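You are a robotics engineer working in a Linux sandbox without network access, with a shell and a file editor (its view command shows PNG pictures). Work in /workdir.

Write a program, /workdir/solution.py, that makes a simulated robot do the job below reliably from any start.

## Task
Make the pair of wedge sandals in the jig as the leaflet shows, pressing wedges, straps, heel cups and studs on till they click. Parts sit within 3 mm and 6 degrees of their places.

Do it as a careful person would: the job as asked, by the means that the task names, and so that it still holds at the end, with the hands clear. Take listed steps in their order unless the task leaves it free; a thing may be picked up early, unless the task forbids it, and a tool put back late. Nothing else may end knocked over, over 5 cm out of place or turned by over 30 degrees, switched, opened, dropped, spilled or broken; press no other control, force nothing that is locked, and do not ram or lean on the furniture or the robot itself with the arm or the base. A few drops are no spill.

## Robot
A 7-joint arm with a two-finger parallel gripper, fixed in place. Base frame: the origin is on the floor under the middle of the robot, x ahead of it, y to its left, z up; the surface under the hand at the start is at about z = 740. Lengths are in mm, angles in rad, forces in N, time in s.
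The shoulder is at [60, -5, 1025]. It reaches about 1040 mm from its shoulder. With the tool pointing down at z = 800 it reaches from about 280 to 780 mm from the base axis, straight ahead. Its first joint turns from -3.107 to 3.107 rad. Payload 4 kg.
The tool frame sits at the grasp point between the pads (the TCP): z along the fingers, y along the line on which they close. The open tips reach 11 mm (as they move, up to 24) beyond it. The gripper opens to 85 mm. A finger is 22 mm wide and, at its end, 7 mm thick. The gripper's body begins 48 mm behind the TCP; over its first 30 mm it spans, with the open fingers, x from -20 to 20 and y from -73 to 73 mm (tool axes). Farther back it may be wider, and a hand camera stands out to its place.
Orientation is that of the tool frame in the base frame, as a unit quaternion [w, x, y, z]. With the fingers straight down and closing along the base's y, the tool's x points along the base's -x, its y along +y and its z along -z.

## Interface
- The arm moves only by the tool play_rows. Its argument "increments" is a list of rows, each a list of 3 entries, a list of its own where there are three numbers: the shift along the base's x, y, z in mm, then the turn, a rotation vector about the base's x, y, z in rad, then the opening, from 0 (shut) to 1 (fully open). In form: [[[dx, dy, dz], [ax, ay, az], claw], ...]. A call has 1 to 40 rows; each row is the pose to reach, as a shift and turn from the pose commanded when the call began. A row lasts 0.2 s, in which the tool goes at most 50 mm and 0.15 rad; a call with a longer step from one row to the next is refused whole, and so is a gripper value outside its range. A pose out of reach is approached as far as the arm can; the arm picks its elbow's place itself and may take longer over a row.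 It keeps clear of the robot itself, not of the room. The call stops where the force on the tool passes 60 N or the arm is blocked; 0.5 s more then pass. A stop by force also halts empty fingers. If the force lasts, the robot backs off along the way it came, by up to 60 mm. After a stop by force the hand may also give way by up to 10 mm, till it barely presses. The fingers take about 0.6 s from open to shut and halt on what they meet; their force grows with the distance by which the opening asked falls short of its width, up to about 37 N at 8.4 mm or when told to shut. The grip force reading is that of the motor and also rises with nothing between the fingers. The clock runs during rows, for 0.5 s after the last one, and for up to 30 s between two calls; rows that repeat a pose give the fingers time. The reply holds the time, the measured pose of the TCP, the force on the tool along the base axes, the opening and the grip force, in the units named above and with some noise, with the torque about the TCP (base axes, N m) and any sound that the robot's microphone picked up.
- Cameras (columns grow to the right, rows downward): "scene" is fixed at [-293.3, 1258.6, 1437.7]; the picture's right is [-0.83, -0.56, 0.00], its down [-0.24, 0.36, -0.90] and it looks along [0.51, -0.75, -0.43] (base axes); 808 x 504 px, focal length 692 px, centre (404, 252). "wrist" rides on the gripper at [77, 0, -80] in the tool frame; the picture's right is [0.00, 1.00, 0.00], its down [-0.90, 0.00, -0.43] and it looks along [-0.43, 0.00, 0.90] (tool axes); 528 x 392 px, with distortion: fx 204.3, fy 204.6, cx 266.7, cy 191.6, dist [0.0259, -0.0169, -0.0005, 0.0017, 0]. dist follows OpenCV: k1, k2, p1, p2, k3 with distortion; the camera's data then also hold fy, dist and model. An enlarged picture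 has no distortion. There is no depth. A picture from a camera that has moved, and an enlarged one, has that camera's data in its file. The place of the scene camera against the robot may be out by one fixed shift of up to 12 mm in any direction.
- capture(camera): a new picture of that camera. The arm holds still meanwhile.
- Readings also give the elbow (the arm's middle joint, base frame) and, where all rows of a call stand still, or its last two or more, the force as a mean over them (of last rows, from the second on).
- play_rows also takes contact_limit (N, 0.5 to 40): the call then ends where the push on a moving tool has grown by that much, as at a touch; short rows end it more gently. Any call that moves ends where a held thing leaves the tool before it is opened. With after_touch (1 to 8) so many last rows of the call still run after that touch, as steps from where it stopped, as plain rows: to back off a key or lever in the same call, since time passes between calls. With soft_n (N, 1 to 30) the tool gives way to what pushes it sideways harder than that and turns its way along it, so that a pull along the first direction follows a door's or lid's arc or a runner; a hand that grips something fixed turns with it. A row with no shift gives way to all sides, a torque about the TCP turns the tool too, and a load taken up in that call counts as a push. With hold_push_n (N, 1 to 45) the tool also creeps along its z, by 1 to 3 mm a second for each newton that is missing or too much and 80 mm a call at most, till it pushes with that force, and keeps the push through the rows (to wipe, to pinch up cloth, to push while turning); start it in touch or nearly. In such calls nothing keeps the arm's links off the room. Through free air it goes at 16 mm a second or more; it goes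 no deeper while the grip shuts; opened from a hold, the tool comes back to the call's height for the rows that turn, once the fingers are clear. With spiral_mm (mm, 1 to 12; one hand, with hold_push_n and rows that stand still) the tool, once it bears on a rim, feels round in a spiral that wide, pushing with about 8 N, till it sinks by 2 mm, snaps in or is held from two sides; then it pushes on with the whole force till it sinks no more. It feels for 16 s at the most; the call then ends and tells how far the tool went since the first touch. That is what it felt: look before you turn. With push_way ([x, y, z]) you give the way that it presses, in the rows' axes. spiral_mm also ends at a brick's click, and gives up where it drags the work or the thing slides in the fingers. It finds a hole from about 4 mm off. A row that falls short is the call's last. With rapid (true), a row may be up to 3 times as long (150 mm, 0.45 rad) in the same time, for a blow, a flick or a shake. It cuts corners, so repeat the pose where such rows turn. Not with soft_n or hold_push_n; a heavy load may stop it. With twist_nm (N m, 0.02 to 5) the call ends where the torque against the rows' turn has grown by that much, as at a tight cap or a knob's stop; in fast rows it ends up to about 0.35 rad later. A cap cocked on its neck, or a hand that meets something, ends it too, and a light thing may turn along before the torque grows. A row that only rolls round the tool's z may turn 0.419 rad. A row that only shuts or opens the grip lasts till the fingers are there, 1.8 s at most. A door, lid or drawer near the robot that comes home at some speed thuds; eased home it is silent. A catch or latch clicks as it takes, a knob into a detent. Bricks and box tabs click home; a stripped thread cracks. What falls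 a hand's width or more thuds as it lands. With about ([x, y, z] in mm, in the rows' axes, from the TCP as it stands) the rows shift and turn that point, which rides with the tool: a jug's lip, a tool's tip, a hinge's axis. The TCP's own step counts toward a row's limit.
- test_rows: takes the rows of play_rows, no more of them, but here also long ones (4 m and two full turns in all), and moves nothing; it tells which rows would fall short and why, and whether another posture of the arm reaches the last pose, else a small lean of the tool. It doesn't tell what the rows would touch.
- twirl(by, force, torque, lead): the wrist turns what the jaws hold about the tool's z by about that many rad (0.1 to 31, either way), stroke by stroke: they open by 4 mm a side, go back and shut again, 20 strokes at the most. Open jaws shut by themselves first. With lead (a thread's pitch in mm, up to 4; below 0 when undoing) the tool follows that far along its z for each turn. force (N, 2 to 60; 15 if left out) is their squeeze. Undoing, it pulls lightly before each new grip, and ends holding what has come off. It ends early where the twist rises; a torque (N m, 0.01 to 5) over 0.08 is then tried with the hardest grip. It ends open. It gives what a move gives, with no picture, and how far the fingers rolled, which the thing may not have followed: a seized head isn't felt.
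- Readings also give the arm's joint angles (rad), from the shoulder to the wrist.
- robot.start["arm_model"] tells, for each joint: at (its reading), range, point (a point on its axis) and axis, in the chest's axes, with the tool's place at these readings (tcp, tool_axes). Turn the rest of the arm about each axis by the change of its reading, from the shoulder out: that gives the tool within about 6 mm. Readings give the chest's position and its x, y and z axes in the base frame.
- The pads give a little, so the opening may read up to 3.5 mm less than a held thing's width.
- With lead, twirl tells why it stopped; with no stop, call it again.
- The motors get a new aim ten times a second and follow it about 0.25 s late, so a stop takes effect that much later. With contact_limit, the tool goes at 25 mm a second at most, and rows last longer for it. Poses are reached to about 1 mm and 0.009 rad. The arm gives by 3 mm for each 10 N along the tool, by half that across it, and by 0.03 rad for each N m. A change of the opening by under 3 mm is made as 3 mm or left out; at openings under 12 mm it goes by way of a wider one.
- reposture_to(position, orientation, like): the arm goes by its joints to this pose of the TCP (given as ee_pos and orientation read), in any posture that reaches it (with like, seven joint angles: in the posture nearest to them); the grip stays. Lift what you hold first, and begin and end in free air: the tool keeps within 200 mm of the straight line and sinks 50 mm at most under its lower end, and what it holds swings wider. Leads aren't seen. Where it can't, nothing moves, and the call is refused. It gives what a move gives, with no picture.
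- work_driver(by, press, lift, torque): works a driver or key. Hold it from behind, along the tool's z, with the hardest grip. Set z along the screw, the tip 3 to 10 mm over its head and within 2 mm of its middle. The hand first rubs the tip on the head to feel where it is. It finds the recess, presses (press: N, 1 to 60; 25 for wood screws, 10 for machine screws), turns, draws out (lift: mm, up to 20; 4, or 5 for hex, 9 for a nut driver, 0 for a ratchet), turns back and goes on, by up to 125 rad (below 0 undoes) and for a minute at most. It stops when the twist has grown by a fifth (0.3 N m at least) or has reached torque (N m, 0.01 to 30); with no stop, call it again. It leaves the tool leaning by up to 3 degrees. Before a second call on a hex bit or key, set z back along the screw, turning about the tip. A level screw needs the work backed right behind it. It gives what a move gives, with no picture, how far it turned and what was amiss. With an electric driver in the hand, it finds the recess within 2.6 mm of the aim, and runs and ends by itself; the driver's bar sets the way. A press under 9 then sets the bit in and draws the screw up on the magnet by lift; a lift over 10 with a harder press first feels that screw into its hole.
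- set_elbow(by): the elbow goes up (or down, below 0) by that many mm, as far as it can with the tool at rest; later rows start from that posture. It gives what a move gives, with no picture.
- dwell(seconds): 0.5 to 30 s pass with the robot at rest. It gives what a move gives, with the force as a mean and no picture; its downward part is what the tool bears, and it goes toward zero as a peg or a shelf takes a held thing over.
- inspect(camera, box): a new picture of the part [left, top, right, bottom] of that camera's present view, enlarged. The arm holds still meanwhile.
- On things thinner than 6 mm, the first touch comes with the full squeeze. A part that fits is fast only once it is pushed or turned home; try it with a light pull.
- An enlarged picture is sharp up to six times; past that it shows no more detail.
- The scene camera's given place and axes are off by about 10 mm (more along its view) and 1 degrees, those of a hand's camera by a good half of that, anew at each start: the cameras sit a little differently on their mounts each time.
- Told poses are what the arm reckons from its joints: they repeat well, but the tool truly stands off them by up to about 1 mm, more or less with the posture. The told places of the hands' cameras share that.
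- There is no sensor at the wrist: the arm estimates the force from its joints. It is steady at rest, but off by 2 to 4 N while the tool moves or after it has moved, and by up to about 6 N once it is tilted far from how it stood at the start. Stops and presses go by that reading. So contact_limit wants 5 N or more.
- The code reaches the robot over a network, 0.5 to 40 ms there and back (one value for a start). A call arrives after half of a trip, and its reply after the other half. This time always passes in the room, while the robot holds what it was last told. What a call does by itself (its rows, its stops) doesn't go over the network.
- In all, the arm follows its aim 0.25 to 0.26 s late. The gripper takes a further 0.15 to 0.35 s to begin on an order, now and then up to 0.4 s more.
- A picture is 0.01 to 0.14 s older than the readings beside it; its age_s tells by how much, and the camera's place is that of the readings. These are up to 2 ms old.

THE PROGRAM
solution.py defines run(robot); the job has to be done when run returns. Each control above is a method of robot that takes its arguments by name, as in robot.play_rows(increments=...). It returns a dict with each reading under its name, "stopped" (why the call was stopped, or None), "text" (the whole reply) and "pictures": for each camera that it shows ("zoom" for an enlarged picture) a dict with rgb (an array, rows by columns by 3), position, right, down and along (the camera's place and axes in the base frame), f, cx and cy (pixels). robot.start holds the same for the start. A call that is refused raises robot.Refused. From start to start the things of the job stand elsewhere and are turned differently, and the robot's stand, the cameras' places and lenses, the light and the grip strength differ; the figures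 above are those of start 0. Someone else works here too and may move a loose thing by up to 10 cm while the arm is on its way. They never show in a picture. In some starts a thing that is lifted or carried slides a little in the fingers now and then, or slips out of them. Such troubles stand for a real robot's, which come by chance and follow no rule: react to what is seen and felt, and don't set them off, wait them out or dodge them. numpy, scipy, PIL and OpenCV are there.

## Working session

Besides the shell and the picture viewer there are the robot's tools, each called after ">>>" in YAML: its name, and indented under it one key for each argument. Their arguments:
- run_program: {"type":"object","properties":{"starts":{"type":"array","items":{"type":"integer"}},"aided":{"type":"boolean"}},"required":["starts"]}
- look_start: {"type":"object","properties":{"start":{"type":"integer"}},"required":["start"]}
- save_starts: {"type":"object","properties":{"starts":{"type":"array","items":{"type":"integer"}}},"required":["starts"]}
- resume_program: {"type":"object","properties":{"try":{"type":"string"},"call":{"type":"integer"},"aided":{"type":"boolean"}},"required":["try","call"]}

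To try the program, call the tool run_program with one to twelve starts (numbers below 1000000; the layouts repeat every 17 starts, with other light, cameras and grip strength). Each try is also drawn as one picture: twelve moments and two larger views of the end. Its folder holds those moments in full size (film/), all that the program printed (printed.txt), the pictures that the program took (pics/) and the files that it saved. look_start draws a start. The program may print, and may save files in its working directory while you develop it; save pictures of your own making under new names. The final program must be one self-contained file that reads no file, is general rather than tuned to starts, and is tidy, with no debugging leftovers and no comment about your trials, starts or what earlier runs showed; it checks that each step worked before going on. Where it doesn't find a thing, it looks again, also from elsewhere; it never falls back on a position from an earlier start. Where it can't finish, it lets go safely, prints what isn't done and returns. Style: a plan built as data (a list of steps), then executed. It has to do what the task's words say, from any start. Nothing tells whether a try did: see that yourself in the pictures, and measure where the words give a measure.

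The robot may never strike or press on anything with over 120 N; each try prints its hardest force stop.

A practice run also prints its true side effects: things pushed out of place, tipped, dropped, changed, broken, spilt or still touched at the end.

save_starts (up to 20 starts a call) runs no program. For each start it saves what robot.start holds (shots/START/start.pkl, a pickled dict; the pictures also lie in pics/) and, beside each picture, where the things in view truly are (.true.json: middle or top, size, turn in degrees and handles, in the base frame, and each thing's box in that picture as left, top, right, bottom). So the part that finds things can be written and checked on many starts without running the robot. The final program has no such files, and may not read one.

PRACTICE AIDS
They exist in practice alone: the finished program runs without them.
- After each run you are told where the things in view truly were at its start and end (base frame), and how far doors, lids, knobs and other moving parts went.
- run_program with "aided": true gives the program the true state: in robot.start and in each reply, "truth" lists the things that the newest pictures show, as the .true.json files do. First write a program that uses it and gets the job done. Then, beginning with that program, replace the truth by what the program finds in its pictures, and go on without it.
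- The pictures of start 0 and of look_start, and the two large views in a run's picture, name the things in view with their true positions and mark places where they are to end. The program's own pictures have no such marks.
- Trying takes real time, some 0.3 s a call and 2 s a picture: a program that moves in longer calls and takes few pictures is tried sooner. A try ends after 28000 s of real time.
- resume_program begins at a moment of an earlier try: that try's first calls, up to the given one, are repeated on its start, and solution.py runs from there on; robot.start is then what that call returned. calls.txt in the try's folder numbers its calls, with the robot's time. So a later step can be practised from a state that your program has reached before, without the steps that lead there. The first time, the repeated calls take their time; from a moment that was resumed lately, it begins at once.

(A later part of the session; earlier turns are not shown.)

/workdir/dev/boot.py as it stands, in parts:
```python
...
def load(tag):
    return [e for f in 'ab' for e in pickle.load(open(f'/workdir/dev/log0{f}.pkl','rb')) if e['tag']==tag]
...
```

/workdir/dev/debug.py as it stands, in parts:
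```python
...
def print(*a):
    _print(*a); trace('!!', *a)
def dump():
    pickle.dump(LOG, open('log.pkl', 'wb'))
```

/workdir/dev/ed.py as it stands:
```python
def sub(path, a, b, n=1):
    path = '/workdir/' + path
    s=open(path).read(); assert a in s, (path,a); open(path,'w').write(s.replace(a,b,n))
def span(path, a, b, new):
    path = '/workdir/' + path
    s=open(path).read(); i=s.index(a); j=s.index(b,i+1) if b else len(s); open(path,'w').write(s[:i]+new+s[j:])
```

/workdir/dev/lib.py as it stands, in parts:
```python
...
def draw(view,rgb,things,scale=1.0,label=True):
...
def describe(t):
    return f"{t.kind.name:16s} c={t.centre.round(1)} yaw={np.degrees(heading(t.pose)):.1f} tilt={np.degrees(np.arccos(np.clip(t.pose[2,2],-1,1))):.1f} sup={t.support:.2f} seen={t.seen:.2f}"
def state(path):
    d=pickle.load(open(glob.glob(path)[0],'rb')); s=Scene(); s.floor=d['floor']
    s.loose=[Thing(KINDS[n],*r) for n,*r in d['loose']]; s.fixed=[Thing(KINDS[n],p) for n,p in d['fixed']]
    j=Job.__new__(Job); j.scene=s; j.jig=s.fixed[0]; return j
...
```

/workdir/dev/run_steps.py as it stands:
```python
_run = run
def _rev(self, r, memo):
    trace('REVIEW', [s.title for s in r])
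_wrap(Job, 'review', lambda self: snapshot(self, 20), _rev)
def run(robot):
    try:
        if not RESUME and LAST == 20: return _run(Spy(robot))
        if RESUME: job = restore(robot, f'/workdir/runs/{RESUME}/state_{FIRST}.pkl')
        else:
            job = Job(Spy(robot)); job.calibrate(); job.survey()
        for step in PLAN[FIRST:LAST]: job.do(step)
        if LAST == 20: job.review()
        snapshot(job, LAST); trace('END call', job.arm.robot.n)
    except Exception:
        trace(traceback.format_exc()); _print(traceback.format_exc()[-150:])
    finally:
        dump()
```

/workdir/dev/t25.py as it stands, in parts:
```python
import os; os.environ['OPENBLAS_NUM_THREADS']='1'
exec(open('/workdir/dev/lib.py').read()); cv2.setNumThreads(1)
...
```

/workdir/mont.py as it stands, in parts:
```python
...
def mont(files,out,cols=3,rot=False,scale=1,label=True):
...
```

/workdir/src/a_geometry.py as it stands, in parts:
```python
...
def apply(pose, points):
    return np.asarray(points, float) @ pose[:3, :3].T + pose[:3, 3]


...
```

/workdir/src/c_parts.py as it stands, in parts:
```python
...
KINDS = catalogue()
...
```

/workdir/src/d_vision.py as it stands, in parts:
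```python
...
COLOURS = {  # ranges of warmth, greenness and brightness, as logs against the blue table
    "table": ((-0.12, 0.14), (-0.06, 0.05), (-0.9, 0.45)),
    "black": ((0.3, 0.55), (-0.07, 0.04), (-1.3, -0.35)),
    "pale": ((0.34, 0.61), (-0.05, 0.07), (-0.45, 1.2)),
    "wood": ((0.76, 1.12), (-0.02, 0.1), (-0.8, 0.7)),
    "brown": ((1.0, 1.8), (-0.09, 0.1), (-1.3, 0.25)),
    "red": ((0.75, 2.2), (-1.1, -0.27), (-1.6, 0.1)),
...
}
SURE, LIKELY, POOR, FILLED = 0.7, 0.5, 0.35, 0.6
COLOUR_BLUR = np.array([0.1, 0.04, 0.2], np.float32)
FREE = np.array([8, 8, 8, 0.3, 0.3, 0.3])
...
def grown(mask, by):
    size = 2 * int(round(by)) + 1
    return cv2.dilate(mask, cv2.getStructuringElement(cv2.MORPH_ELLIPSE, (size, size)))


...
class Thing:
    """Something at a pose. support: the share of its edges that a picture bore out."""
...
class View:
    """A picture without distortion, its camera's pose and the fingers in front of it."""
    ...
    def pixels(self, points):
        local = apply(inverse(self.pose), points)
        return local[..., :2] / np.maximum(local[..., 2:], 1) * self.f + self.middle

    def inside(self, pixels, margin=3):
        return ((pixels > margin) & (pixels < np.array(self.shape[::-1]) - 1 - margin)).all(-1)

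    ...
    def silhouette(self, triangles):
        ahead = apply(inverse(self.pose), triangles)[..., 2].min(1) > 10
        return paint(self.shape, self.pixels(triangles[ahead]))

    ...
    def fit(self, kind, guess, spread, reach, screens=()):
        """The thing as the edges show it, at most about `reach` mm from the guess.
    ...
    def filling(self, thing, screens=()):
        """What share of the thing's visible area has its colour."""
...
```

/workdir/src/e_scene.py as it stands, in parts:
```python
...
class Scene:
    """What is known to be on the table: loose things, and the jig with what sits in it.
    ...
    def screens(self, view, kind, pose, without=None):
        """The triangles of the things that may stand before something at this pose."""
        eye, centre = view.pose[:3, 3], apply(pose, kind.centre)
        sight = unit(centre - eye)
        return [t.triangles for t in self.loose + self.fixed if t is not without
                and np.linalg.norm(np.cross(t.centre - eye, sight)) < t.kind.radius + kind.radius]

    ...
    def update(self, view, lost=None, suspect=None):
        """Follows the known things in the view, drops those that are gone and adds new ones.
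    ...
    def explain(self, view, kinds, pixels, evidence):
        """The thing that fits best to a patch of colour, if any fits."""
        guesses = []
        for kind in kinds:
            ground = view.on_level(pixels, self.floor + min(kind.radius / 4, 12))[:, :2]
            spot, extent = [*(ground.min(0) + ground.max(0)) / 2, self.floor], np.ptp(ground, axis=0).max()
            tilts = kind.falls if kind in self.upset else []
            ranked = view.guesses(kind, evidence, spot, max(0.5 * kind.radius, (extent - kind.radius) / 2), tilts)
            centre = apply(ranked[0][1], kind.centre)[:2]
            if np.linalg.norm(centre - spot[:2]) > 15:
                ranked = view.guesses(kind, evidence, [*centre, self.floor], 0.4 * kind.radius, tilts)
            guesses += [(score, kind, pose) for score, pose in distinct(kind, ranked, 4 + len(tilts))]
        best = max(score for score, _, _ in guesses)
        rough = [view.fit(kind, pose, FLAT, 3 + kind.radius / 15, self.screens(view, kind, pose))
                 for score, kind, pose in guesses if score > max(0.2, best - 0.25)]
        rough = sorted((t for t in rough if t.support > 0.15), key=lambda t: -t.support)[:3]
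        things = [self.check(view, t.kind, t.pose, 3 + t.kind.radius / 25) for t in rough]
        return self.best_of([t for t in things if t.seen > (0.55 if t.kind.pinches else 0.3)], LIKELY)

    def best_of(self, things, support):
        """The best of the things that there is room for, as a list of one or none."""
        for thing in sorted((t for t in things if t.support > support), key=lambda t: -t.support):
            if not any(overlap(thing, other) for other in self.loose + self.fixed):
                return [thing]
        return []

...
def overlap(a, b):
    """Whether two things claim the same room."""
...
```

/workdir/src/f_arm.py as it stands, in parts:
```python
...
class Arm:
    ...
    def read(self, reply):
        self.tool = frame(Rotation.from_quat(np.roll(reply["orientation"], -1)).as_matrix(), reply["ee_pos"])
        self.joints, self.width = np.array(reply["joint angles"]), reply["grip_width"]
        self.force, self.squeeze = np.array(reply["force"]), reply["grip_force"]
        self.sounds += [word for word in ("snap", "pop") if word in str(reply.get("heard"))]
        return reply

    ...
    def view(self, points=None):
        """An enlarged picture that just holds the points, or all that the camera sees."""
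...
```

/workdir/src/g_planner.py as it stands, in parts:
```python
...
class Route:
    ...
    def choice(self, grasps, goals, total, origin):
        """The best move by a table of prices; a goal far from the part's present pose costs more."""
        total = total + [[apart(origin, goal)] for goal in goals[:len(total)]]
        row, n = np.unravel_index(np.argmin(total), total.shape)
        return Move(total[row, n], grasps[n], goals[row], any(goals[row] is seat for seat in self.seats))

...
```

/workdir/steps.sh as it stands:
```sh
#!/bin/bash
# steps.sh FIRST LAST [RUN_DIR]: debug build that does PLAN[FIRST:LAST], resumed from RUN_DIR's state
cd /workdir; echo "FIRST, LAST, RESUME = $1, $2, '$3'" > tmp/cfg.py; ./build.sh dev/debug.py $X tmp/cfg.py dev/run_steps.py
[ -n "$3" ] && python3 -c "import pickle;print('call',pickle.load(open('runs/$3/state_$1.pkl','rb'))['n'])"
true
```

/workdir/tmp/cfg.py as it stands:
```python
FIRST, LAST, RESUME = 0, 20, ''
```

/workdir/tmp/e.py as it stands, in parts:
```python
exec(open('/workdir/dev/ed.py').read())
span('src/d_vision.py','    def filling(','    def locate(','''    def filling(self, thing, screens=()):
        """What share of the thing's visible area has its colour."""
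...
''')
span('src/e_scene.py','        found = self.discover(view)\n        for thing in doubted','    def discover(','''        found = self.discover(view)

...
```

```bash
cd /workdir && cat > dev/t26.py <<'EOF'
# why is a thing missed in the survey: t26.py START NAME x y
exec(open('/workdir/dev/lib.py').read())
s,name=int(sys.argv[1]),sys.argv[2]; 
run=[r for r in sorted(glob.glob(f'/workdir/runs/0[0-3]?_start{s}')) if os.path.exists(r+'/state_0.pkl') and os.path.exists(r+'/log.pkl')][-1] if (os:=__import__('os')) else 0
sc=state(run+'/state_0.pkl').scene; print(run,[describe(t) for t in sc.loose if t.kind.name==name]); sc.loose=[]; n=pickle.load(open(run+'/state_0.pkl','rb'))['n']; ims=[]
_c=Scene.check
def chk(self,view,kind,guess,reach,without=None):
    t=_c(self,view,kind,guess,reach,without)
    if kind.name==name: print('   check',describe(t),f'fill {view.filling(t,self.screens(view,kind,guess,without)):.2f}', [o.kind.name for o in self.loose+self.fixed if o is not without and overlap(t,o)])
    return t
Scene.check=chk
for i,e in enumerate([e for e in pickle.load(open(run+'/log.pkl','rb')) if e['n']<=n][-10:]):
    v=View(e['pic'],e['tool']@e['mount'],e['fingers'].astype(float),e['blue']); print('view',i); sc.update(v)
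    ims.append(draw(v,e['pic']['rgb'],sc.loose))
mont(ims,'/workdir/tmp/a.png',4,scale=.9)
EOF
python3 dev/t26.py 8 "large flower"; python3 dev/t26.py 9 "large flower";  python3 dev/t26.py 6 "stud"; python3 dev/t26.py 12 "stud"
```

```text
/workdir/runs/034_start8 ['large flower     c=[640.2 -14.6 743.1] yaw=12.9 tilt=0.0 sup=0.70 seen=1.00']
view 0
view 1
   check large flower     c=[640.1 -14.1 743.1] yaw=12.9 tilt=0.0 sup=0.86 seen=0.45 fill 0.99 []
   check large flower     c=[640.1 -14.1 743.1] yaw=12.9 tilt=0.0 sup=0.87 seen=0.45 fill 0.99 []
   check large flower     c=[640.1 -14.1 743.1] yaw=12.9 tilt=0.0 sup=0.86 seen=0.45 fill 1.00 []
view 2
   check large flower     c=[641.2 -13.4 743.1] yaw=13.0 tilt=0.0 sup=0.83 seen=0.59 fill 0.99 []
   check large flower     c=[641.2 -13.4 743.1] yaw=13.0 tilt=0.0 sup=0.83 seen=0.59 fill 0.99 []
   check large flower     c=[634.4 -13.  743.1] yaw=38.3 tilt=0.0 sup=0.29 seen=0.79 fill 0.76 []
view 3
view 4
view 5
view 6
   check large flower     c=[660.  168.2 743.1] yaw=26.5 tilt=0.0 sup=0.45 seen=1.00 fill 0.77 []
view 7
   check large flower     c=[640.5 -13.7 743.1] yaw=12.8 tilt=0.0 sup=0.64 seen=1.00 fill 0.99 []
   check large flower     c=[640.5 -13.7 743.1] yaw=12.8 tilt=0.0 sup=0.63 seen=1.00 fill 0.99 []
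   check large flower     c=[640.5 -13.7 743.1] yaw=12.8 tilt=0.0 sup=0.64 seen=1.00 fill 0.99 []
   check large flower     c=[640.5 -13.7 743.1] yaw=12.8 tilt=0.0 sup=0.63 seen=1.00 fill 0.99 []
   check large flower     c=[641.4  -7.9 743.3] yaw=38.4 tilt=8.5 sup=0.26 seen=1.00 fill 0.84 []
   check large flower     c=[660.1 167.8 743.1] yaw=26.7 tilt=0.0 sup=0.48 seen=1.00 fill 0.79 []
   check large flower     c=[667.3 169.9 743.1] yaw=-2.6 tilt=0.0 sup=0.18 seen=1.00 fill 0.65 []
view 8
   check large flower     c=[640.2 -14.6 743.1] yaw=12.9 tilt=0.0 sup=0.70 seen=1.00 fill 0.99 []
view 9
/workdir/runs/034_start9 ['large flower     c=[702.3 519.8 744.5] yaw=25.8 tilt=0.0 sup=0.66 seen=1.00']
view 0
view 1
view 2
view 3
view 4
view 5
   check large flower     c=[702.3 520.1 744.5] yaw=26.0 tilt=0.0 sup=0.65 seen=1.00 fill 1.00 []
   check large flower     c=[702.3 520.1 744.5] yaw=26.0 tilt=0.0 sup=0.65 seen=1.00 fill 1.00 []
   check large flower     c=[702.3 520.1 744.5] yaw=25.9 tilt=0.0 sup=0.65 seen=1.00 fill 1.00 []
view 6
   check large flower     c=[702.3 519.8 744.5] yaw=25.8 tilt=0.0 sup=0.66 seen=1.00 fill 1.00 []
   check large flower     c=[702.3 519.8 744.5] yaw=25.8 tilt=0.0 sup=0.66 seen=1.00 fill 1.00 []
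   check large flower     c=[702.3 519.8 744.5] yaw=25.8 tilt=0.0 sup=0.66 seen=1.00 fill 1.00 []
   check large flower     c=[702.3 519.8 744.5] yaw=25.8 tilt=0.0 sup=0.65 seen=1.00 fill 1.00 []
   check large flower     c=[702.3 519.8 744.5] yaw=25.7 tilt=0.0 sup=0.66 seen=1.00 fill 1.00 []
view 7
   check large flower     c=[640.4 -13.7 744.5] yaw=13.9 tilt=0.0 sup=0.47 seen=0.78 fill 0.91 []
   check large flower     c=[640.1 -14.  744.5] yaw=15.3 tilt=0.0 sup=0.40 seen=0.78 fill 0.88 []
   check large flower     c=[647.3 -13.2 744.5] yaw=41.6 tilt=0.0 sup=0.19 seen=0.86 fill 0.77 []
view 8
   check large flower     c=[640.2 -14.  744.5] yaw=13.3 tilt=0.0 sup=0.46 seen=0.76 fill 0.95 []
   check large flower     c=[640.2 -14.1 744.5] yaw=13.6 tilt=0.0 sup=0.47 seen=0.76 fill 0.95 []
   check large flower     c=[647.9 -13.5 744.5] yaw=37.8 tilt=0.0 sup=0.18 seen=0.97 fill 0.75 []
view 9
/workdir/runs/033_start6 ['stud             c=[428.8 655.8 745. ] yaw=7.5 tilt=5.1 sup=0.58 seen=1.00']
view 0
view 1
view 2
view 3
view 4
view 5
view 6
   check stud             c=[427.3 655.2 745.4] yaw=5.7 tilt=11.8 sup=0.56 seen=1.00 fill 0.80 []
view 7
   check stud             c=[428.4 654.7 746.4] yaw=5.2 tilt=0.0 sup=0.41 seen=1.00 fill 0.77 []
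   check stud             c=[428.5 654.7 746.4] yaw=5.2 tilt=0.0 sup=0.41 seen=1.00 fill 0.77 []
   check stud             c=[649.7 417.7 746.4] yaw=5.6 tilt=0.0 sup=0.77 seen=1.00 fill 0.84 []
   check stud             c=[428.8 655.8 745. ] yaw=7.5 tilt=5.1 sup=0.58 seen=1.00 fill 0.83 []
view 8
   check stud             c=[648.6 418.5 746.4] yaw=6.5 tilt=0.0 sup=0.32 seen=1.00 fill 0.72 []
   check stud             c=[648.6 418.6 746.4] yaw=6.6 tilt=0.0 sup=0.32 seen=1.00 fill 0.71 []
   check stud             c=[652.6 415.7 746.4] yaw=1.4 tilt=0.0 sup=0.38 seen=1.00 fill 0.73 []
view 9
/workdir/runs/035_start12 ['stud             c=[711.2  41.5 746. ] yaw=0.6 tilt=0.0 sup=0.29 seen=1.00', 'stud             c=[642.8  40.6 746. ] yaw=-1.1 tilt=0.0 sup=0.38 seen=1.00']
view 0
view 1
view 2
view 3
view 4
view 5
view 6
   check stud             c=[711.2  41.5 746. ] yaw=0.6 tilt=0.0 sup=0.56 seen=1.00 fill 0.76 []
   check stud             c=[642.8  40.6 746. ] yaw=-1.1 tilt=0.0 sup=0.54 seen=1.00 fill 0.79 []
view 7
   check stud             c=[712.7  40.6 746. ] yaw=1.4 tilt=0.0 sup=0.29 seen=1.00 fill 0.74 []
   check stud             c=[712.7  41.3 746. ] yaw=0.5 tilt=0.0 sup=0.29 seen=1.00 fill 0.73 []
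   check stud             c=[644.1  41.7 745.4] yaw=-1.7 tilt=4.2 sup=0.36 seen=1.00 fill 0.75 []
   check stud             c=[644.4  41.7 746. ] yaw=-1.0 tilt=0.0 sup=0.38 seen=1.00 fill 0.71 []
   check stud             c=[711.7  38.2 746. ] yaw=8.3 tilt=0.0 sup=0.27 seen=1.00 fill 0.68 []
   check stud             c=[644.4  41.8 746. ] yaw=7.3 tilt=0.0 sup=0.38 seen=1.00 fill 0.72 []
view 8
   check stud             c=[642.4  39.5 746. ] yaw=-2.3 tilt=0.0 sup=0.84 seen=0.67 fill 0.76 []
view 9
```

```bash
cd /workdir && python3 - <<'EOF'
exec(open('dev/ed.py').read())
sub('src/e_scene.py','''        return self.best_of([t for t in things if t.seen > (0.55 if t.kind.pinches else 0.3)], LIKELY)
''','''        things = [t for t in things if t.seen > (0.55 if t.kind.pinches else 0.3)]
        return self.best_of(things, POOR if kinds[0].colour in TELLING_COLOURS else LIKELY)
''')
sub('src/d_vision.py','''SURE, LIKELY, POOR''','''TELLING_COLOURS = "pink", "brass"  # only one sort of part has each
SURE, LIKELY, POOR''')
EOF
python3 dev/t4.py 5 6 8 9 10 12; python3 dev/t26.py 12 "instep strap" | tail -30; ./steps.sh 0 20
```

```text
5: 12s MISS right toe strap[764.0, 323.0, 751.0] t91; N=2 left toe strap: [766. 326. 750.] t90 s0.68; N=0 right toe strap: ;
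6: 13s MISS right toe strap[741.0, 362.0, 757.0] t79;
8: 12s
9: 15s
10: 13s MISS left toe strap[513.0, 579.0, 755.0] t113; N=0 left toe strap: ; N=2 right toe strap: [514. 578. 756.] t113 s0.58; N=1 stud: ;
12: 14s N=1 instep strap: ; N=1 stud: ;
/workdir/runs/035_start12 ['instep strap     c=[600.4 387.2 753.6] yaw=22.5 tilt=90.0 sup=0.73 seen=1.00', 'instep strap     c=[729.6 -72.  749.6] yaw=-130.5 tilt=90.0 sup=0.53 seen=1.00']
view 0
view 1
view 2
view 3
   check instep strap     c=[600.6 387.8 753.7] yaw=22.3 tilt=90.0 sup=0.86 seen=0.99 fill 0.91 []
view 4
   check instep strap     c=[601.5 387.3 753.7] yaw=22.5 tilt=90.0 sup=0.78 seen=0.90 fill 0.90 []
view 5
   check instep strap     c=[600.7 387.3 752.2] yaw=22.7 tilt=89.8 sup=0.92 seen=0.80 fill 0.84 []
view 6
   check instep strap     c=[600.4 387.2 753.6] yaw=22.5 tilt=90.0 sup=0.73 seen=1.00 fill 0.85 []
view 7
   check instep strap     c=[730.2 -72.4 749.5] yaw=-131.2 tilt=93.1 sup=0.77 seen=1.00 fill 0.60 []
view 8
   check instep strap     c=[729.6 -72.  749.6] yaw=-130.5 tilt=90.0 sup=0.00 seen=1.00 fill 0.60 []
   check instep strap     c=[729.7 -71.8 749.6] yaw=-129.1 tilt=90.0 sup=0.00 seen=1.00 fill 0.55 []
   check instep strap     c=[729.7 -71.7 749.6] yaw=-129.0 tilt=90.0 sup=0.00 seen=0.99 fill 0.56 []
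view 9
2062 solution.py
```

```bash
cd /workdir && cat > dev/t27.py <<'EOF'
import os; os.environ['OPENBLAS_NUM_THREADS']='1'
exec(open('/workdir/dev/lib.py').read()); cv2.setNumThreads(1)
def one(s):
    run=[r for r in sorted(glob.glob(f'/workdir/runs/0[0-3]?_start{s}')) if os.path.exists(r+'/state_0.pkl') and os.path.exists(r+'/log.pkl')][-1]
    acc={}
    for i,e in enumerate(pickle.load(open(run+'/log.pkl','rb'))):
        th=[Thing(KINDS[a],p,su) for a,p,su in e['fits']]
        if len(th)<3: continue
        v=View(e['pic'],e['tool']@e['mount'],e['fingers'].astype(float),e['blue'])
        for t in th:
            if t.support>0.7 and t.kind.pinches and v.inside(v.pixels(apply(t.pose,t.kind.corners))).all():
                sc=[o.triangles for o in th if o is not t and np.linalg.norm(o.centre-t.centre)<o.kind.radius+t.kind.radius+30]
                f=v.fit(t.kind,t.pose,FREE,1.5,sc)
                if f.support<0.6 or f.seen<0.8: continue
                m=(cv2.erode(v.silhouette(f.triangles),np.ones((2,2)))>0)&v.open
                acc.setdefault(t.kind.name.replace('left ','').replace('right ',''),[]).append((v.filling(f,sc),s,i,np.percentile(v.tint[m],[20,50,80],axis=0).T.round(2).tolist() if m.any() else 0))
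    return acc
import multiprocessing as mp
A={}
with mp.Pool(2) as p:
    for o in p.imap(one,range(1,17)):
        for k,v in o.items(): A.setdefault(k,[]).extend(v)
for k,v in A.items():
    v.sort(key=lambda x:x[0]); print(k,len(v),np.percentile([x[0] for x in v],[5,25,50]))
    for x in v[:2]: print('    ',round(float(x[0]),2),x[1:3],np.round(x[3],2).tolist())
EOF
time python3 dev/t27.py
```

```text
midsole 89 [0.99 1.   1.  ]
     0.44 (13, 34) [[0.21, 0.22, 0.3], [-0.02, -0.01, 0.03], [0.46, 0.49, 0.49]]
     0.96 (13, 7) [[0.31, 0.34, 0.39], [0.01, 0.03, 0.04], [0.5, 0.54, 0.56]]
outsole 95 [0.95 0.97 0.98]
     0.89 (1, 24) [[0.44, 0.46, 0.48], [-0.03, -0.02, -0.01], [-0.74, -0.62, -0.58]]
     0.93 (12, 16) [[0.43, 0.45, 0.46], [-0.03, -0.02, -0.02], [-0.56, -0.5, -0.45]]
wedge 66 [0.96 0.98 0.98]
     0.95 (5, 7) [[0.84, 0.85, 0.88], [0.04, 0.05, 0.05], [0.16, 0.39, 0.42]]
     0.95 (12, 7) [[0.84, 0.86, 0.89], [0.03, 0.04, 0.04], [0.17, 0.38, 0.42]]
toe strap 158 [0.74 0.8  0.83]
     0.62 (3, 50) [[0.95, 1.3, 1.47], [-0.62, -0.47, -0.03], [-1.42, -0.85, -0.44]]
     0.65 (13, 16) [[0.8, 1.16, 1.37], [-0.51, -0.33, -0.03], [-0.54, -0.42, -0.29]]
small flower 100 [0.98 0.98 1.  ]
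     0.94 (13, 59) [[0.3, 0.32, 0.37], [0.01, 0.02, 0.03], [0.25, 0.53, 0.55]]
     0.95 (13, 106) [[0.3, 0.32, 0.36], [0.01, 0.02, 0.03], [0.27, 0.53, 0.56]]
narrow strap 239 [0.43 0.86 0.98]
     0.2 (13, 89) [[0.76, 0.78, 0.79], [0.05, 0.05, 0.06], [0.2, 0.28, 0.31]]
     0.22 (6, 93) [[0.75, 0.76, 0.78], [0.05, 0.05, 0.06], [0.25, 0.33, 0.37]]
heel cup 106 [0.49 0.61 0.75]
     0.45 (13, 13) [[0.7, 0.88, 1.02], [-0.08, -0.05, -0.01], [-0.99, -0.65, 0.07]]
     0.48 (6, 13) [[0.72, 0.88, 1.03], [-0.09, -0.05, -0.02], [-0.89, -0.5, 0.09]]
instep strap 156 [0.64 0.74 0.79]
     0.5 (15, 13) [[0.75, 0.92, 1.02], [-0.06, -0.03, -0.02], [-0.81, -0.35, 0.04]]
     0.53 (4, 14) [[0.76, 0.92, 1.04], [-0.04, -0.03, -0.0], [-0.66, -0.19, 0.13]]
stud 129 [0.81 0.86 0.88]
     0.62 (3, 50) [[0.59, 0.88, 1.23], [0.03, 0.08, 0.17], [-0.61, -0.29, -0.03]]
     0.65 (12, 177) [[0.78, 1.2, 1.43], [0.06, 0.18, 0.24], [-0.33, -0.11, 0.33]]
large flower 76 [0.96 0.98 0.99]
     0.86 (9, 91) [[0.71, 0.74, 0.81], [-0.27, -0.24, -0.22], [-0.53, -0.15, 0.2]]
     0.9 (4, 104) [[0.64, 0.68, 0.74], [-0.28, -0.24, -0.22], [0.18, 0.65, 0.72]]
real	0m19.650s
user	0m36.220s
sys	0m0.984s
```

```bash
cd /workdir && cat > dev/t28.py <<'EOF'
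import os; os.environ['OPENBLAS_NUM_THREADS']='1'
exec(open('/workdir/dev/lib.py').read()); cv2.setNumThreads(1)
def one(s):
    run=[r for r in sorted(glob.glob(f'/workdir/runs/0[0-3]?_start{s}')) if os.path.exists(r+'/state_0.pkl') and os.path.exists(r+'/log.pkl')][-1]
    acc={}
    for i,e in enumerate(pickle.load(open(run+'/log.pkl','rb'))):
        th=[Thing(KINDS[a],p,su) for a,p,su in e['fits']]
        if len(th)<3: continue
        v=View(e['pic'],e['tool']@e['mount'],e['fingers'].astype(float),e['blue'])
        for t in th:
            if t.support>0.7 and t.kind.colour in('brown','wood') and v.inside(v.pixels(apply(t.pose,t.kind.corners))).mean()>.6:
                f=v.fit(t.kind,t.pose,FREE,1.5)
                if f.support<0.6: continue
                m=(v.silhouette(f.triangles)>0)&v.open
                for o in th:
                    if o is not t and o.kind.pinches and o.kind.colour!=t.kind.colour: m&=grown(v.silhouette(o.triangles),2)==0
                x=v.tint[m]
                if len(x)>50: acc.setdefault(t.kind.name.replace('left ','').replace('right ',''),[]).append(x[np.random.choice(len(x),200)])
    return acc
import multiprocessing as mp
A={}
with mp.Pool(2) as p:
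    for o in p.imap(one,range(1,17)):
        for k,v in o.items(): A.setdefault(k,[]).extend(v)
A={k:np.vstack(v) for k,v in A.items()}; pickle.dump(A,open('tmp/tints.pkl','wb'))
def lk(x,r):
    lo,hi=np.array(r).T; return np.exp(-(((x-np.clip(x,lo,hi))/COLOUR_BLUR)**2).sum(1))
for r in (COLOURS['brown'],((0.9,1.8),(-.09,0.0),(-1.3,.25)),((0.9,1.8),(-.09,0.02),(-1.3,.2)),((0.85,1.8),(-.09,0.0),(-1.3,.2)),((0.85,1.8),(-.09,-0.01),(-1.3,.25)),((0.92,1.8),(-.09,0.05),(-1.3,.1))):
    print(r,{k:round(float(lk(x,r).mean()),2) for k,x in A.items()})
for k,x in A.items(): print(k,np.percentile(x,[5,25,50,75,95],axis=0).T.round(2).tolist())
EOF
python3 dev/t28.py 2>&1 | sed 's/\(\.[0-9][0-9]\)[0-9]*/\1/g'
```

```text
((1.0, 1.8), (-0.09, 0.1), (-1.3, 0.25)) {'wedge': 0.3, 'rack': 0.04, 'heel cup': 0.72, 'instep strap': 0.73}
((0.9, 1.8), (-0.09, 0.0), (-1.3, 0.25)) {'wedge': 0.2, 'rack': 0.04, 'heel cup': 0.63, 'instep strap': 0.61}
((0.9, 1.8), (-0.09, 0.02), (-1.3, 0.2)) {'wedge': 0.37, 'rack': 0.1, 'heel cup': 0.71, 'instep strap': 0.72}
((0.85, 1.8), (-0.09, 0.0), (-1.3, 0.2)) {'wedge': 0.19, 'rack': 0.07, 'heel cup': 0.66, 'instep strap': 0.64}
((0.85, 1.8), (-0.09, -0.01), (-1.3, 0.25)) {'wedge': 0.13, 'rack': 0.04, 'heel cup': 0.6, 'instep strap': 0.57}
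((0.92, 1.8), (-0.09, 0.05), (-1.3, 0.1)) {'wedge': 0.31, 'rack': 0.11, 'heel cup': 0.76, 'instep strap': 0.77}
wedge [[0.72, 0.85, 0.89, 0.92, 1.01], [0.01, 0.04, 0.04, 0.05, 0.06], [-0.45, 0.23, 0.33, 0.38, 0.44]]
rack [[0.64, 0.76, 0.79, 0.81, 0.86], [0.02, 0.05, 0.06, 0.06, 0.07], [-0.17, 0.2, 0.29, 0.36, 0.45]]
heel cup [[0.5, 0.89, 1.1, 1.27, 1.52], [-0.09, -0.05, -0.02, 0.02, 0.06], [-1.22, -0.88, -0.61, -0.15, 0.1]]
instep strap [[0.53, 0.9, 1.09, 1.23, 1.4], [-0.08, -0.04, -0.0, 0.03, 0.06], [-0.92, -0.55, -0.25, -0.04, 0.12]]
```

```bash
cd /workdir && sed -i 's/"pale": ((0.34, 0.61)/"pale": ((0.3, 0.61)/; s/"brown": ((1.0, 1.8), (-0.09, 0.1), (-1.3, 0.25))/"brown": ((0.94, 1.8), (-0.09, 0.06), (-1.3, 0.12))/; s/0.7, 0.5, 0.35, 0.6$/0.7, 0.5, 0.35, 0.52/' src/d_vision.py && sed -n 5,20p src/d_vision.py && python3 dev/t4.py $(seq 1 16); ./steps.sh 0 20
```

```text
TINTS = np.array([[1, -0.5, 1 / 3], [0, 1, 1 / 3], [-1, -0.5, 1 / 3]], np.float32)
COLOURS = {  # ranges of warmth, greenness and brightness, as logs against the blue table
    "table": ((-0.12, 0.14), (-0.06, 0.05), (-0.9, 0.45)),
    "black": ((0.3, 0.55), (-0.07, 0.04), (-1.3, -0.35)),
    "pale": ((0.3, 0.61), (-0.05, 0.07), (-0.45, 1.2)),
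    "wood": ((0.76, 1.12), (-0.02, 0.1), (-0.8, 0.7)),
    "brown": ((0.94, 1.8), (-0.09, 0.06), (-1.3, 0.12)),
    "red": ((0.75, 2.2), (-1.1, -0.27), (-1.6, 0.1)),
    "pink": ((0.6, 1.0), (-0.42, -0.17), (-0.5, 0.7)),
    "brass": ((0.6, 2.0), (0.13, 0.4), (-1.2, 0.9)),
}
TELLING_COLOURS = "pink", "brass"  # only one sort of part has each
SURE, LIKELY, POOR, FILLED = 0.7, 0.5, 0.35, 0.52
COLOUR_BLUR = np.array([0.1, 0.04, 0.2], np.float32)
FREE = np.array([8, 8, 8, 0.3, 0.3, 0.3])
LEVEL = np.array([3, 3, 2, 0.004, 0.004, 0.03])
1: 20s
2: 19s
3: 20s
4: 18s
5: 18s MISS right toe strap[764.0, 323.0, 751.0] t91; N=2 left toe strap: [766. 326. 750.] t90 s0.68; N=0 right toe strap: ;
6: 18s MISS right toe strap[741.0, 362.0, 757.0] t79;
7: 20s
8: 19s
9: 22s
10: 21s MISS left toe strap[513.0, 579.0, 755.0] t113; N=0 left toe strap: ; N=2 right toe strap: [514. 578. 756.] t113 s0.58; N=1 stud: ;
11: 18s
12: 20s N=1 stud: ;
13: 20s MISS right toe strap[651.0, 238.0, 761.0] t82;
14: 20s
15: 20s
16: 18s
2062 solution.py
```

>>> run_program:
  starts: [10,11,22,30]

```text
start 10: the program ran to its end; ended at 517 s after 270 calls; force stops 0; side effects: none; picture: runs/036_start10/film.png
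truly, at the start (base frame, mm): left outsole middle [391.0, 281.0, 752.0], turned -91.0 degrees; left midsole middle [393.0, 407.0, 744.0], turned -83.0 degrees; large flower middle [672.0, -53.0, 743.0], turned -44.0 degrees; small flower middle [684.0, 196.0, 743.0], turned 170.0 degrees; right outsole middle [400.0, -103.0, 752.0], turned -90.0 degrees; right midsole middle [400.0, -209.0, 744.0], turned -90.0 degrees; large flower middle [589.0, 142.0, 743.0], turned 100.0 degrees; small flower middle [705.0, -170.0, 743.0], turned 180.0 degrees; left cork wedge middle [338.0, 610.0, 758.0], turned 16.0 degrees; left toe strap middle [513.0, 579.0, 755.0], turned -63.0 degrees; narrow strap middle [660.0, 477.0, 749.0], turned -95.0 degrees; instep strap middle [585.0, 362.0, 755.0], turned -159.0 degrees; heel cup middle [707.0, 392.0, 761.0], turned 71.0 degrees; flower stud middle [608.0, 230.0, 746.0], turned -72.0 degrees; right cork wedge middle [409.0, -387.0, 758.0], turned 158.0 degrees; right toe strap middle [571.0, -115.0, 760.0], turned 82.0 degrees
truly, at the end (base frame, mm): left outsole middle [409.0, 158.0, 762.0], turned -90.0 degrees; left midsole middle [409.0, 157.0, 762.0], turned -90.0 degrees; large flower middle [672.0, -53.0, 743.0], turned -44.0 degrees; small flower middle [684.0, 196.0, 743.0], turned 170.0 degrees; right outsole middle [407.0, 41.0, 762.0], turned -90.0 degrees; right midsole middle [407.0, 42.0, 762.0], turned -90.0 degrees; large flower middle [589.0, 142.0, 743.0], turned 100.0 degrees; small flower middle [705.0, -170.0, 743.0], turned 180.0 degrees; left cork wedge middle [409.0, 158.0, 785.0], turned -90.0 degrees; left toe strap middle [472.0, 156.0, 808.0], turned -90.0 degrees; narrow strap middle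 [660.0, 477.0, 749.0], turned -95.0 degrees; instep strap middle [585.0, 362.0, 755.0], turned -159.0 degrees; heel cup middle [707.0, 392.0, 761.0], turned 71.0 degrees; flower stud middle [608.0, 230.0, 746.0], turned -72.0 degrees; right cork wedge middle [407.0, 41.0, 785.0], turned -90.0 degrees; right toe strap middle [575.0, -81.0, 756.0], turned 49.0 degrees
right wedge: stopped in row 18: the held thing left the tool; the commanded pose is now the measured one
right toe strap: the part has moved
right toe strap: the part has moved
right toe strap: the part has moved
right toe strap: the part has moved
right toe strap: the part has moved
right toe strap: the part has moved
right toe strap: the part has moved
right toe strap: the part has moved
Stopped: the right toe strap would not go on
Not done: right toe strap, left narrow strap, right narrow strap, left instep strap, right instep strap, left heel cup, right heel cup, left large flower, right large flower, left small flower, right small flower, left stud, right stud

start 11: the program ran to its end; ended at 1112 s after 665 calls; force stops 0; side effects: none; picture: runs/036_start11/film.png
truly, at the start (base frame, mm): left outsole middle [461.0, 242.0, 752.0], turned -95.0 degrees; left midsole middle [461.0, 384.0, 744.0], turned -87.0 degrees; large flower middle [652.0, 138.0, 743.0], turned 135.0 degrees; right outsole middle [461.0, -154.0, 752.0], turned -89.0 degrees; right midsole middle [447.0, -258.0, 744.0], turned -93.0 degrees; large flower middle [735.0, -29.0, 743.0], turned 57.0 degrees; small flower middle [649.0, -42.0, 743.0], turned -5.0 degrees; left cork wedge middle [437.0, 529.0, 758.0], turned -71.0 degrees; left toe strap middle [684.0, 324.0, 751.0], turned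 -104.0 degrees; narrow strap middle [632.0, 590.0, 749.0], turned 22.0 degrees; instep strap middle [723.0, 148.0, 780.0], turned 93.0 degrees; heel cup middle [747.0, -142.0, 761.0], turned -55.0 degrees; flower stud middle [744.0, 420.0, 746.0], turned -178.0 degrees; right cork wedge middle [450.0, -365.0, 758.0], turned -90.0 degrees; right toe strap middle [512.0, -510.0, 751.0], turned -93.0 degrees; narrow strap middle [619.0, -356.0, 754.0], turned -171.0 degrees
truly, at the end (base frame, mm): left outsole middle [459.0, 108.0, 762.0], turned -90.0 degrees; left midsole middle [459.0, 109.0, 762.0], turned -90.0 degrees; large flower middle [522.0, -7.0, 824.0], turned 116.0 degrees; small flower middle [522.0, 107.0, 831.0], turned 90.0 degrees; right outsole middle [458.0, -8.0, 762.0], turned -90.0 degrees; right midsole middle [459.0, -8.0, 762.0], turned -90.0 degrees; large flower middle [521.0, 107.0, 824.0], turned 64.0 degrees; small flower middle [521.0, -6.0, 831.0], turned -29.0 degrees; left cork wedge middle [459.0, 108.0, 785.0], turned -90.0 degrees; left toe strap middle [522.0, 107.0, 808.0], turned -90.0 degrees; narrow strap middle [471.0, -12.0, 805.0], turned 91.0 degrees; instep strap middle [425.0, 113.0, 815.0], turned 90.0 degrees; heel cup middle [363.0, -11.0, 814.0], turned -89.0 degrees; flower stud middle [521.0, -7.0, 841.0], turned 171.0 degrees; right cork wedge middle [458.0, -8.0, 785.0], turned -89.0 degrees; right toe strap middle [521.0, -7.0, 808.0], turned -89.0 degrees
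right midsole: the part is not home
left narrow strap: the part slipped out
right instep strap: stopped in row 10: the held thing left the tool; the commanded pose is now the measured one
Both sandals are made.

start 22: the program ran to its end; ended at 1143 s after 674 calls; force stops 0; side effects: none; picture: runs/036_start22/film.png
truly, at the start (base frame, mm): left outsole middle [245.0, 442.0, 752.0], turned -41.0 degrees; left midsole middle [160.0, 525.0, 744.0], turned -50.0 degrees; large flower middle [443.0, 533.0, 743.0], turned -45.0 degrees; small flower middle [438.0, 617.0, 743.0], turned -74.0 degrees; right outsole middle [532.0, 174.0, 752.0], turned -41.0 degrees; right midsole middle [607.0, 100.0, 744.0], turned -45.0 degrees; large flower middle [606.0, 388.0, 743.0], turned -59.0 degrees; small flower middle [561.0, 525.0, 743.0], turned -40.0 degrees; left cork wedge middle [95.0, 612.0, 758.0], turned -45.0 degrees; left toe strap middle [177.0, 842.0, 751.0], turned -30.0 degrees; narrow strap middle [-7.0, 660.0, 749.0], turned 95.0 degrees; instep strap middle [312.0, 792.0, 750.0], turned -27.0 degrees; heel cup middle [494.0, 483.0, 761.0], turned -45.0 degrees; flower stud middle [611.0, 540.0, 746.0], turned -31.0 degrees; right cork wedge middle [722.0, -16.0, 758.0], turned 174.0 degrees; right toe strap middle [764.0, 323.0, 751.0], turned -152.0 degrees
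truly, at the end (base frame, mm): left outsole middle [354.0, 366.0, 762.0], turned -44.0 degrees; left midsole middle [354.0, 366.0, 762.0], turned -44.0 degrees; large flower middle [479.0, 329.0, 824.0], turned -45.0 degrees; small flower middle [398.0, 411.0, 831.0], turned -105.0 degrees; right outsole middle [435.0, 284.0, 762.0], turned -45.0 degrees; right midsole middle [435.0, 285.0, 762.0], turned -45.0 degrees; large flower middle [398.0, 411.0, 824.0], turned -44.0 degrees; small flower middle [480.0, 330.0, 831.0], turned -44.0 degrees; left cork wedge middle [354.0, 366.0, 785.0], turned -44.0 degrees; left toe strap middle [398.0, 410.0, 808.0], turned -44.0 degrees; narrow strap middle [359.0, 378.0, 805.0], turned 136.0 degrees; instep strap middle [414.0, 257.0, 815.0], turned -45.0 degrees; heel cup middle [285.0, 299.0, 814.0], turned -44.0 degrees; flower stud middle [479.0, 329.0, 841.0], turned -44.0 degrees; right cork wedge middle [435.0, 284.0, 785.0], turned -45.0 degrees; right toe strap middle [479.0, 329.0, 808.0], turned -45.0 degrees
left outsole: the part has moved
left instep strap: stopped in row 12: the held thing left the tool; the commanded pose is now the measured one
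left instep strap: stopped in row 15: the held thing left the tool; the commanded pose is now the measured one
Both sandals are made.

start 30: the program ran to its end; ended at 1125 s after 661 calls; force stops 0; side effects: none; picture: runs/036_start30/film.png
truly, at the start (base frame, mm): left outsole middle [221.0, 432.0, 752.0], turned -43.0 degrees; left midsole middle [132.0, 514.0, 744.0], turned -45.0 degrees; large flower middle [353.0, 782.0, 743.0], turned 11.0 degrees; small flower middle [343.0, 687.0, 743.0], turned 6.0 degrees; right outsole middle [489.0, 123.0, 752.0], turned -46.0 degrees; right midsole middle [572.0, 65.0, 744.0], turned -45.0 degrees; large flower middle [578.0, 346.0, 743.0], turned -42.0 degrees; small flower middle [671.0, 357.0, 743.0], turned -96.0 degrees; left cork wedge middle [22.0, 586.0, 758.0], turned 141.0 degrees; left toe strap middle [152.0, 709.0, 756.0], turned -62.0 degrees; narrow strap middle [423.0, 587.0, 749.0], turned -178.0 degrees; instep strap middle [258.0, 644.0, 755.0], turned 87.0 degrees; heel cup middle [465.0, 476.0, 761.0], turned -77.0 degrees; flower stud middle [538.0, 275.0, 746.0], turned -134.0 degrees; right cork wedge middle [695.0, -59.0, 758.0], turned -91.0 degrees; right toe strap middle [651.0, 238.0, 761.0], turned 15.0 degrees
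truly, at the end (base frame, mm): left outsole middle [319.0, 330.0, 762.0], turned -46.0 degrees; left midsole middle [319.0, 330.0, 762.0], turned -46.0 degrees; large flower middle [444.0, 294.0, 824.0], turned -45.0 degrees; small flower middle [444.0, 294.0, 831.0], turned 16.0 degrees; right outsole middle [400.0, 248.0, 762.0], turned -45.0 degrees; right midsole middle [400.0, 248.0, 762.0], turned -45.0 degrees; large flower middle [365.0, 373.0, 824.0], turned -46.0 degrees; small flower middle [365.0, 373.0, 831.0], turned -104.0 degrees; left cork wedge middle [319.0, 330.0, 785.0], turned -46.0 degrees; left toe strap middle [365.0, 373.0, 808.0], turned -46.0 degrees; narrow strap middle [325.0, 342.0, 805.0], turned -46.0 degrees; instep strap middle [380.0, 221.0, 815.0], turned 135.0 degrees; heel cup middle [334.0, 179.0, 814.0], turned -45.0 degrees; flower stud middle [444.0, 294.0, 841.0], turned -151.0 degrees; right cork wedge middle [400.0, 248.0, 785.0], turned -45.0 degrees; right toe strap middle [444.0, 294.0, 808.0], turned -45.0 degrees
left outsole: the part has moved
left wedge: stopped in row 18: the held thing left the tool; the commanded pose is now the measured one
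right narrow strap: stopped in row 11: the held thing left the tool; the commanded pose is now the measured one
right large flower: stopped in row 5: the held thing left the tool; the commanded pose is now the measured one
right small flower: the small flower can't be taken
Both sandals are made.
```

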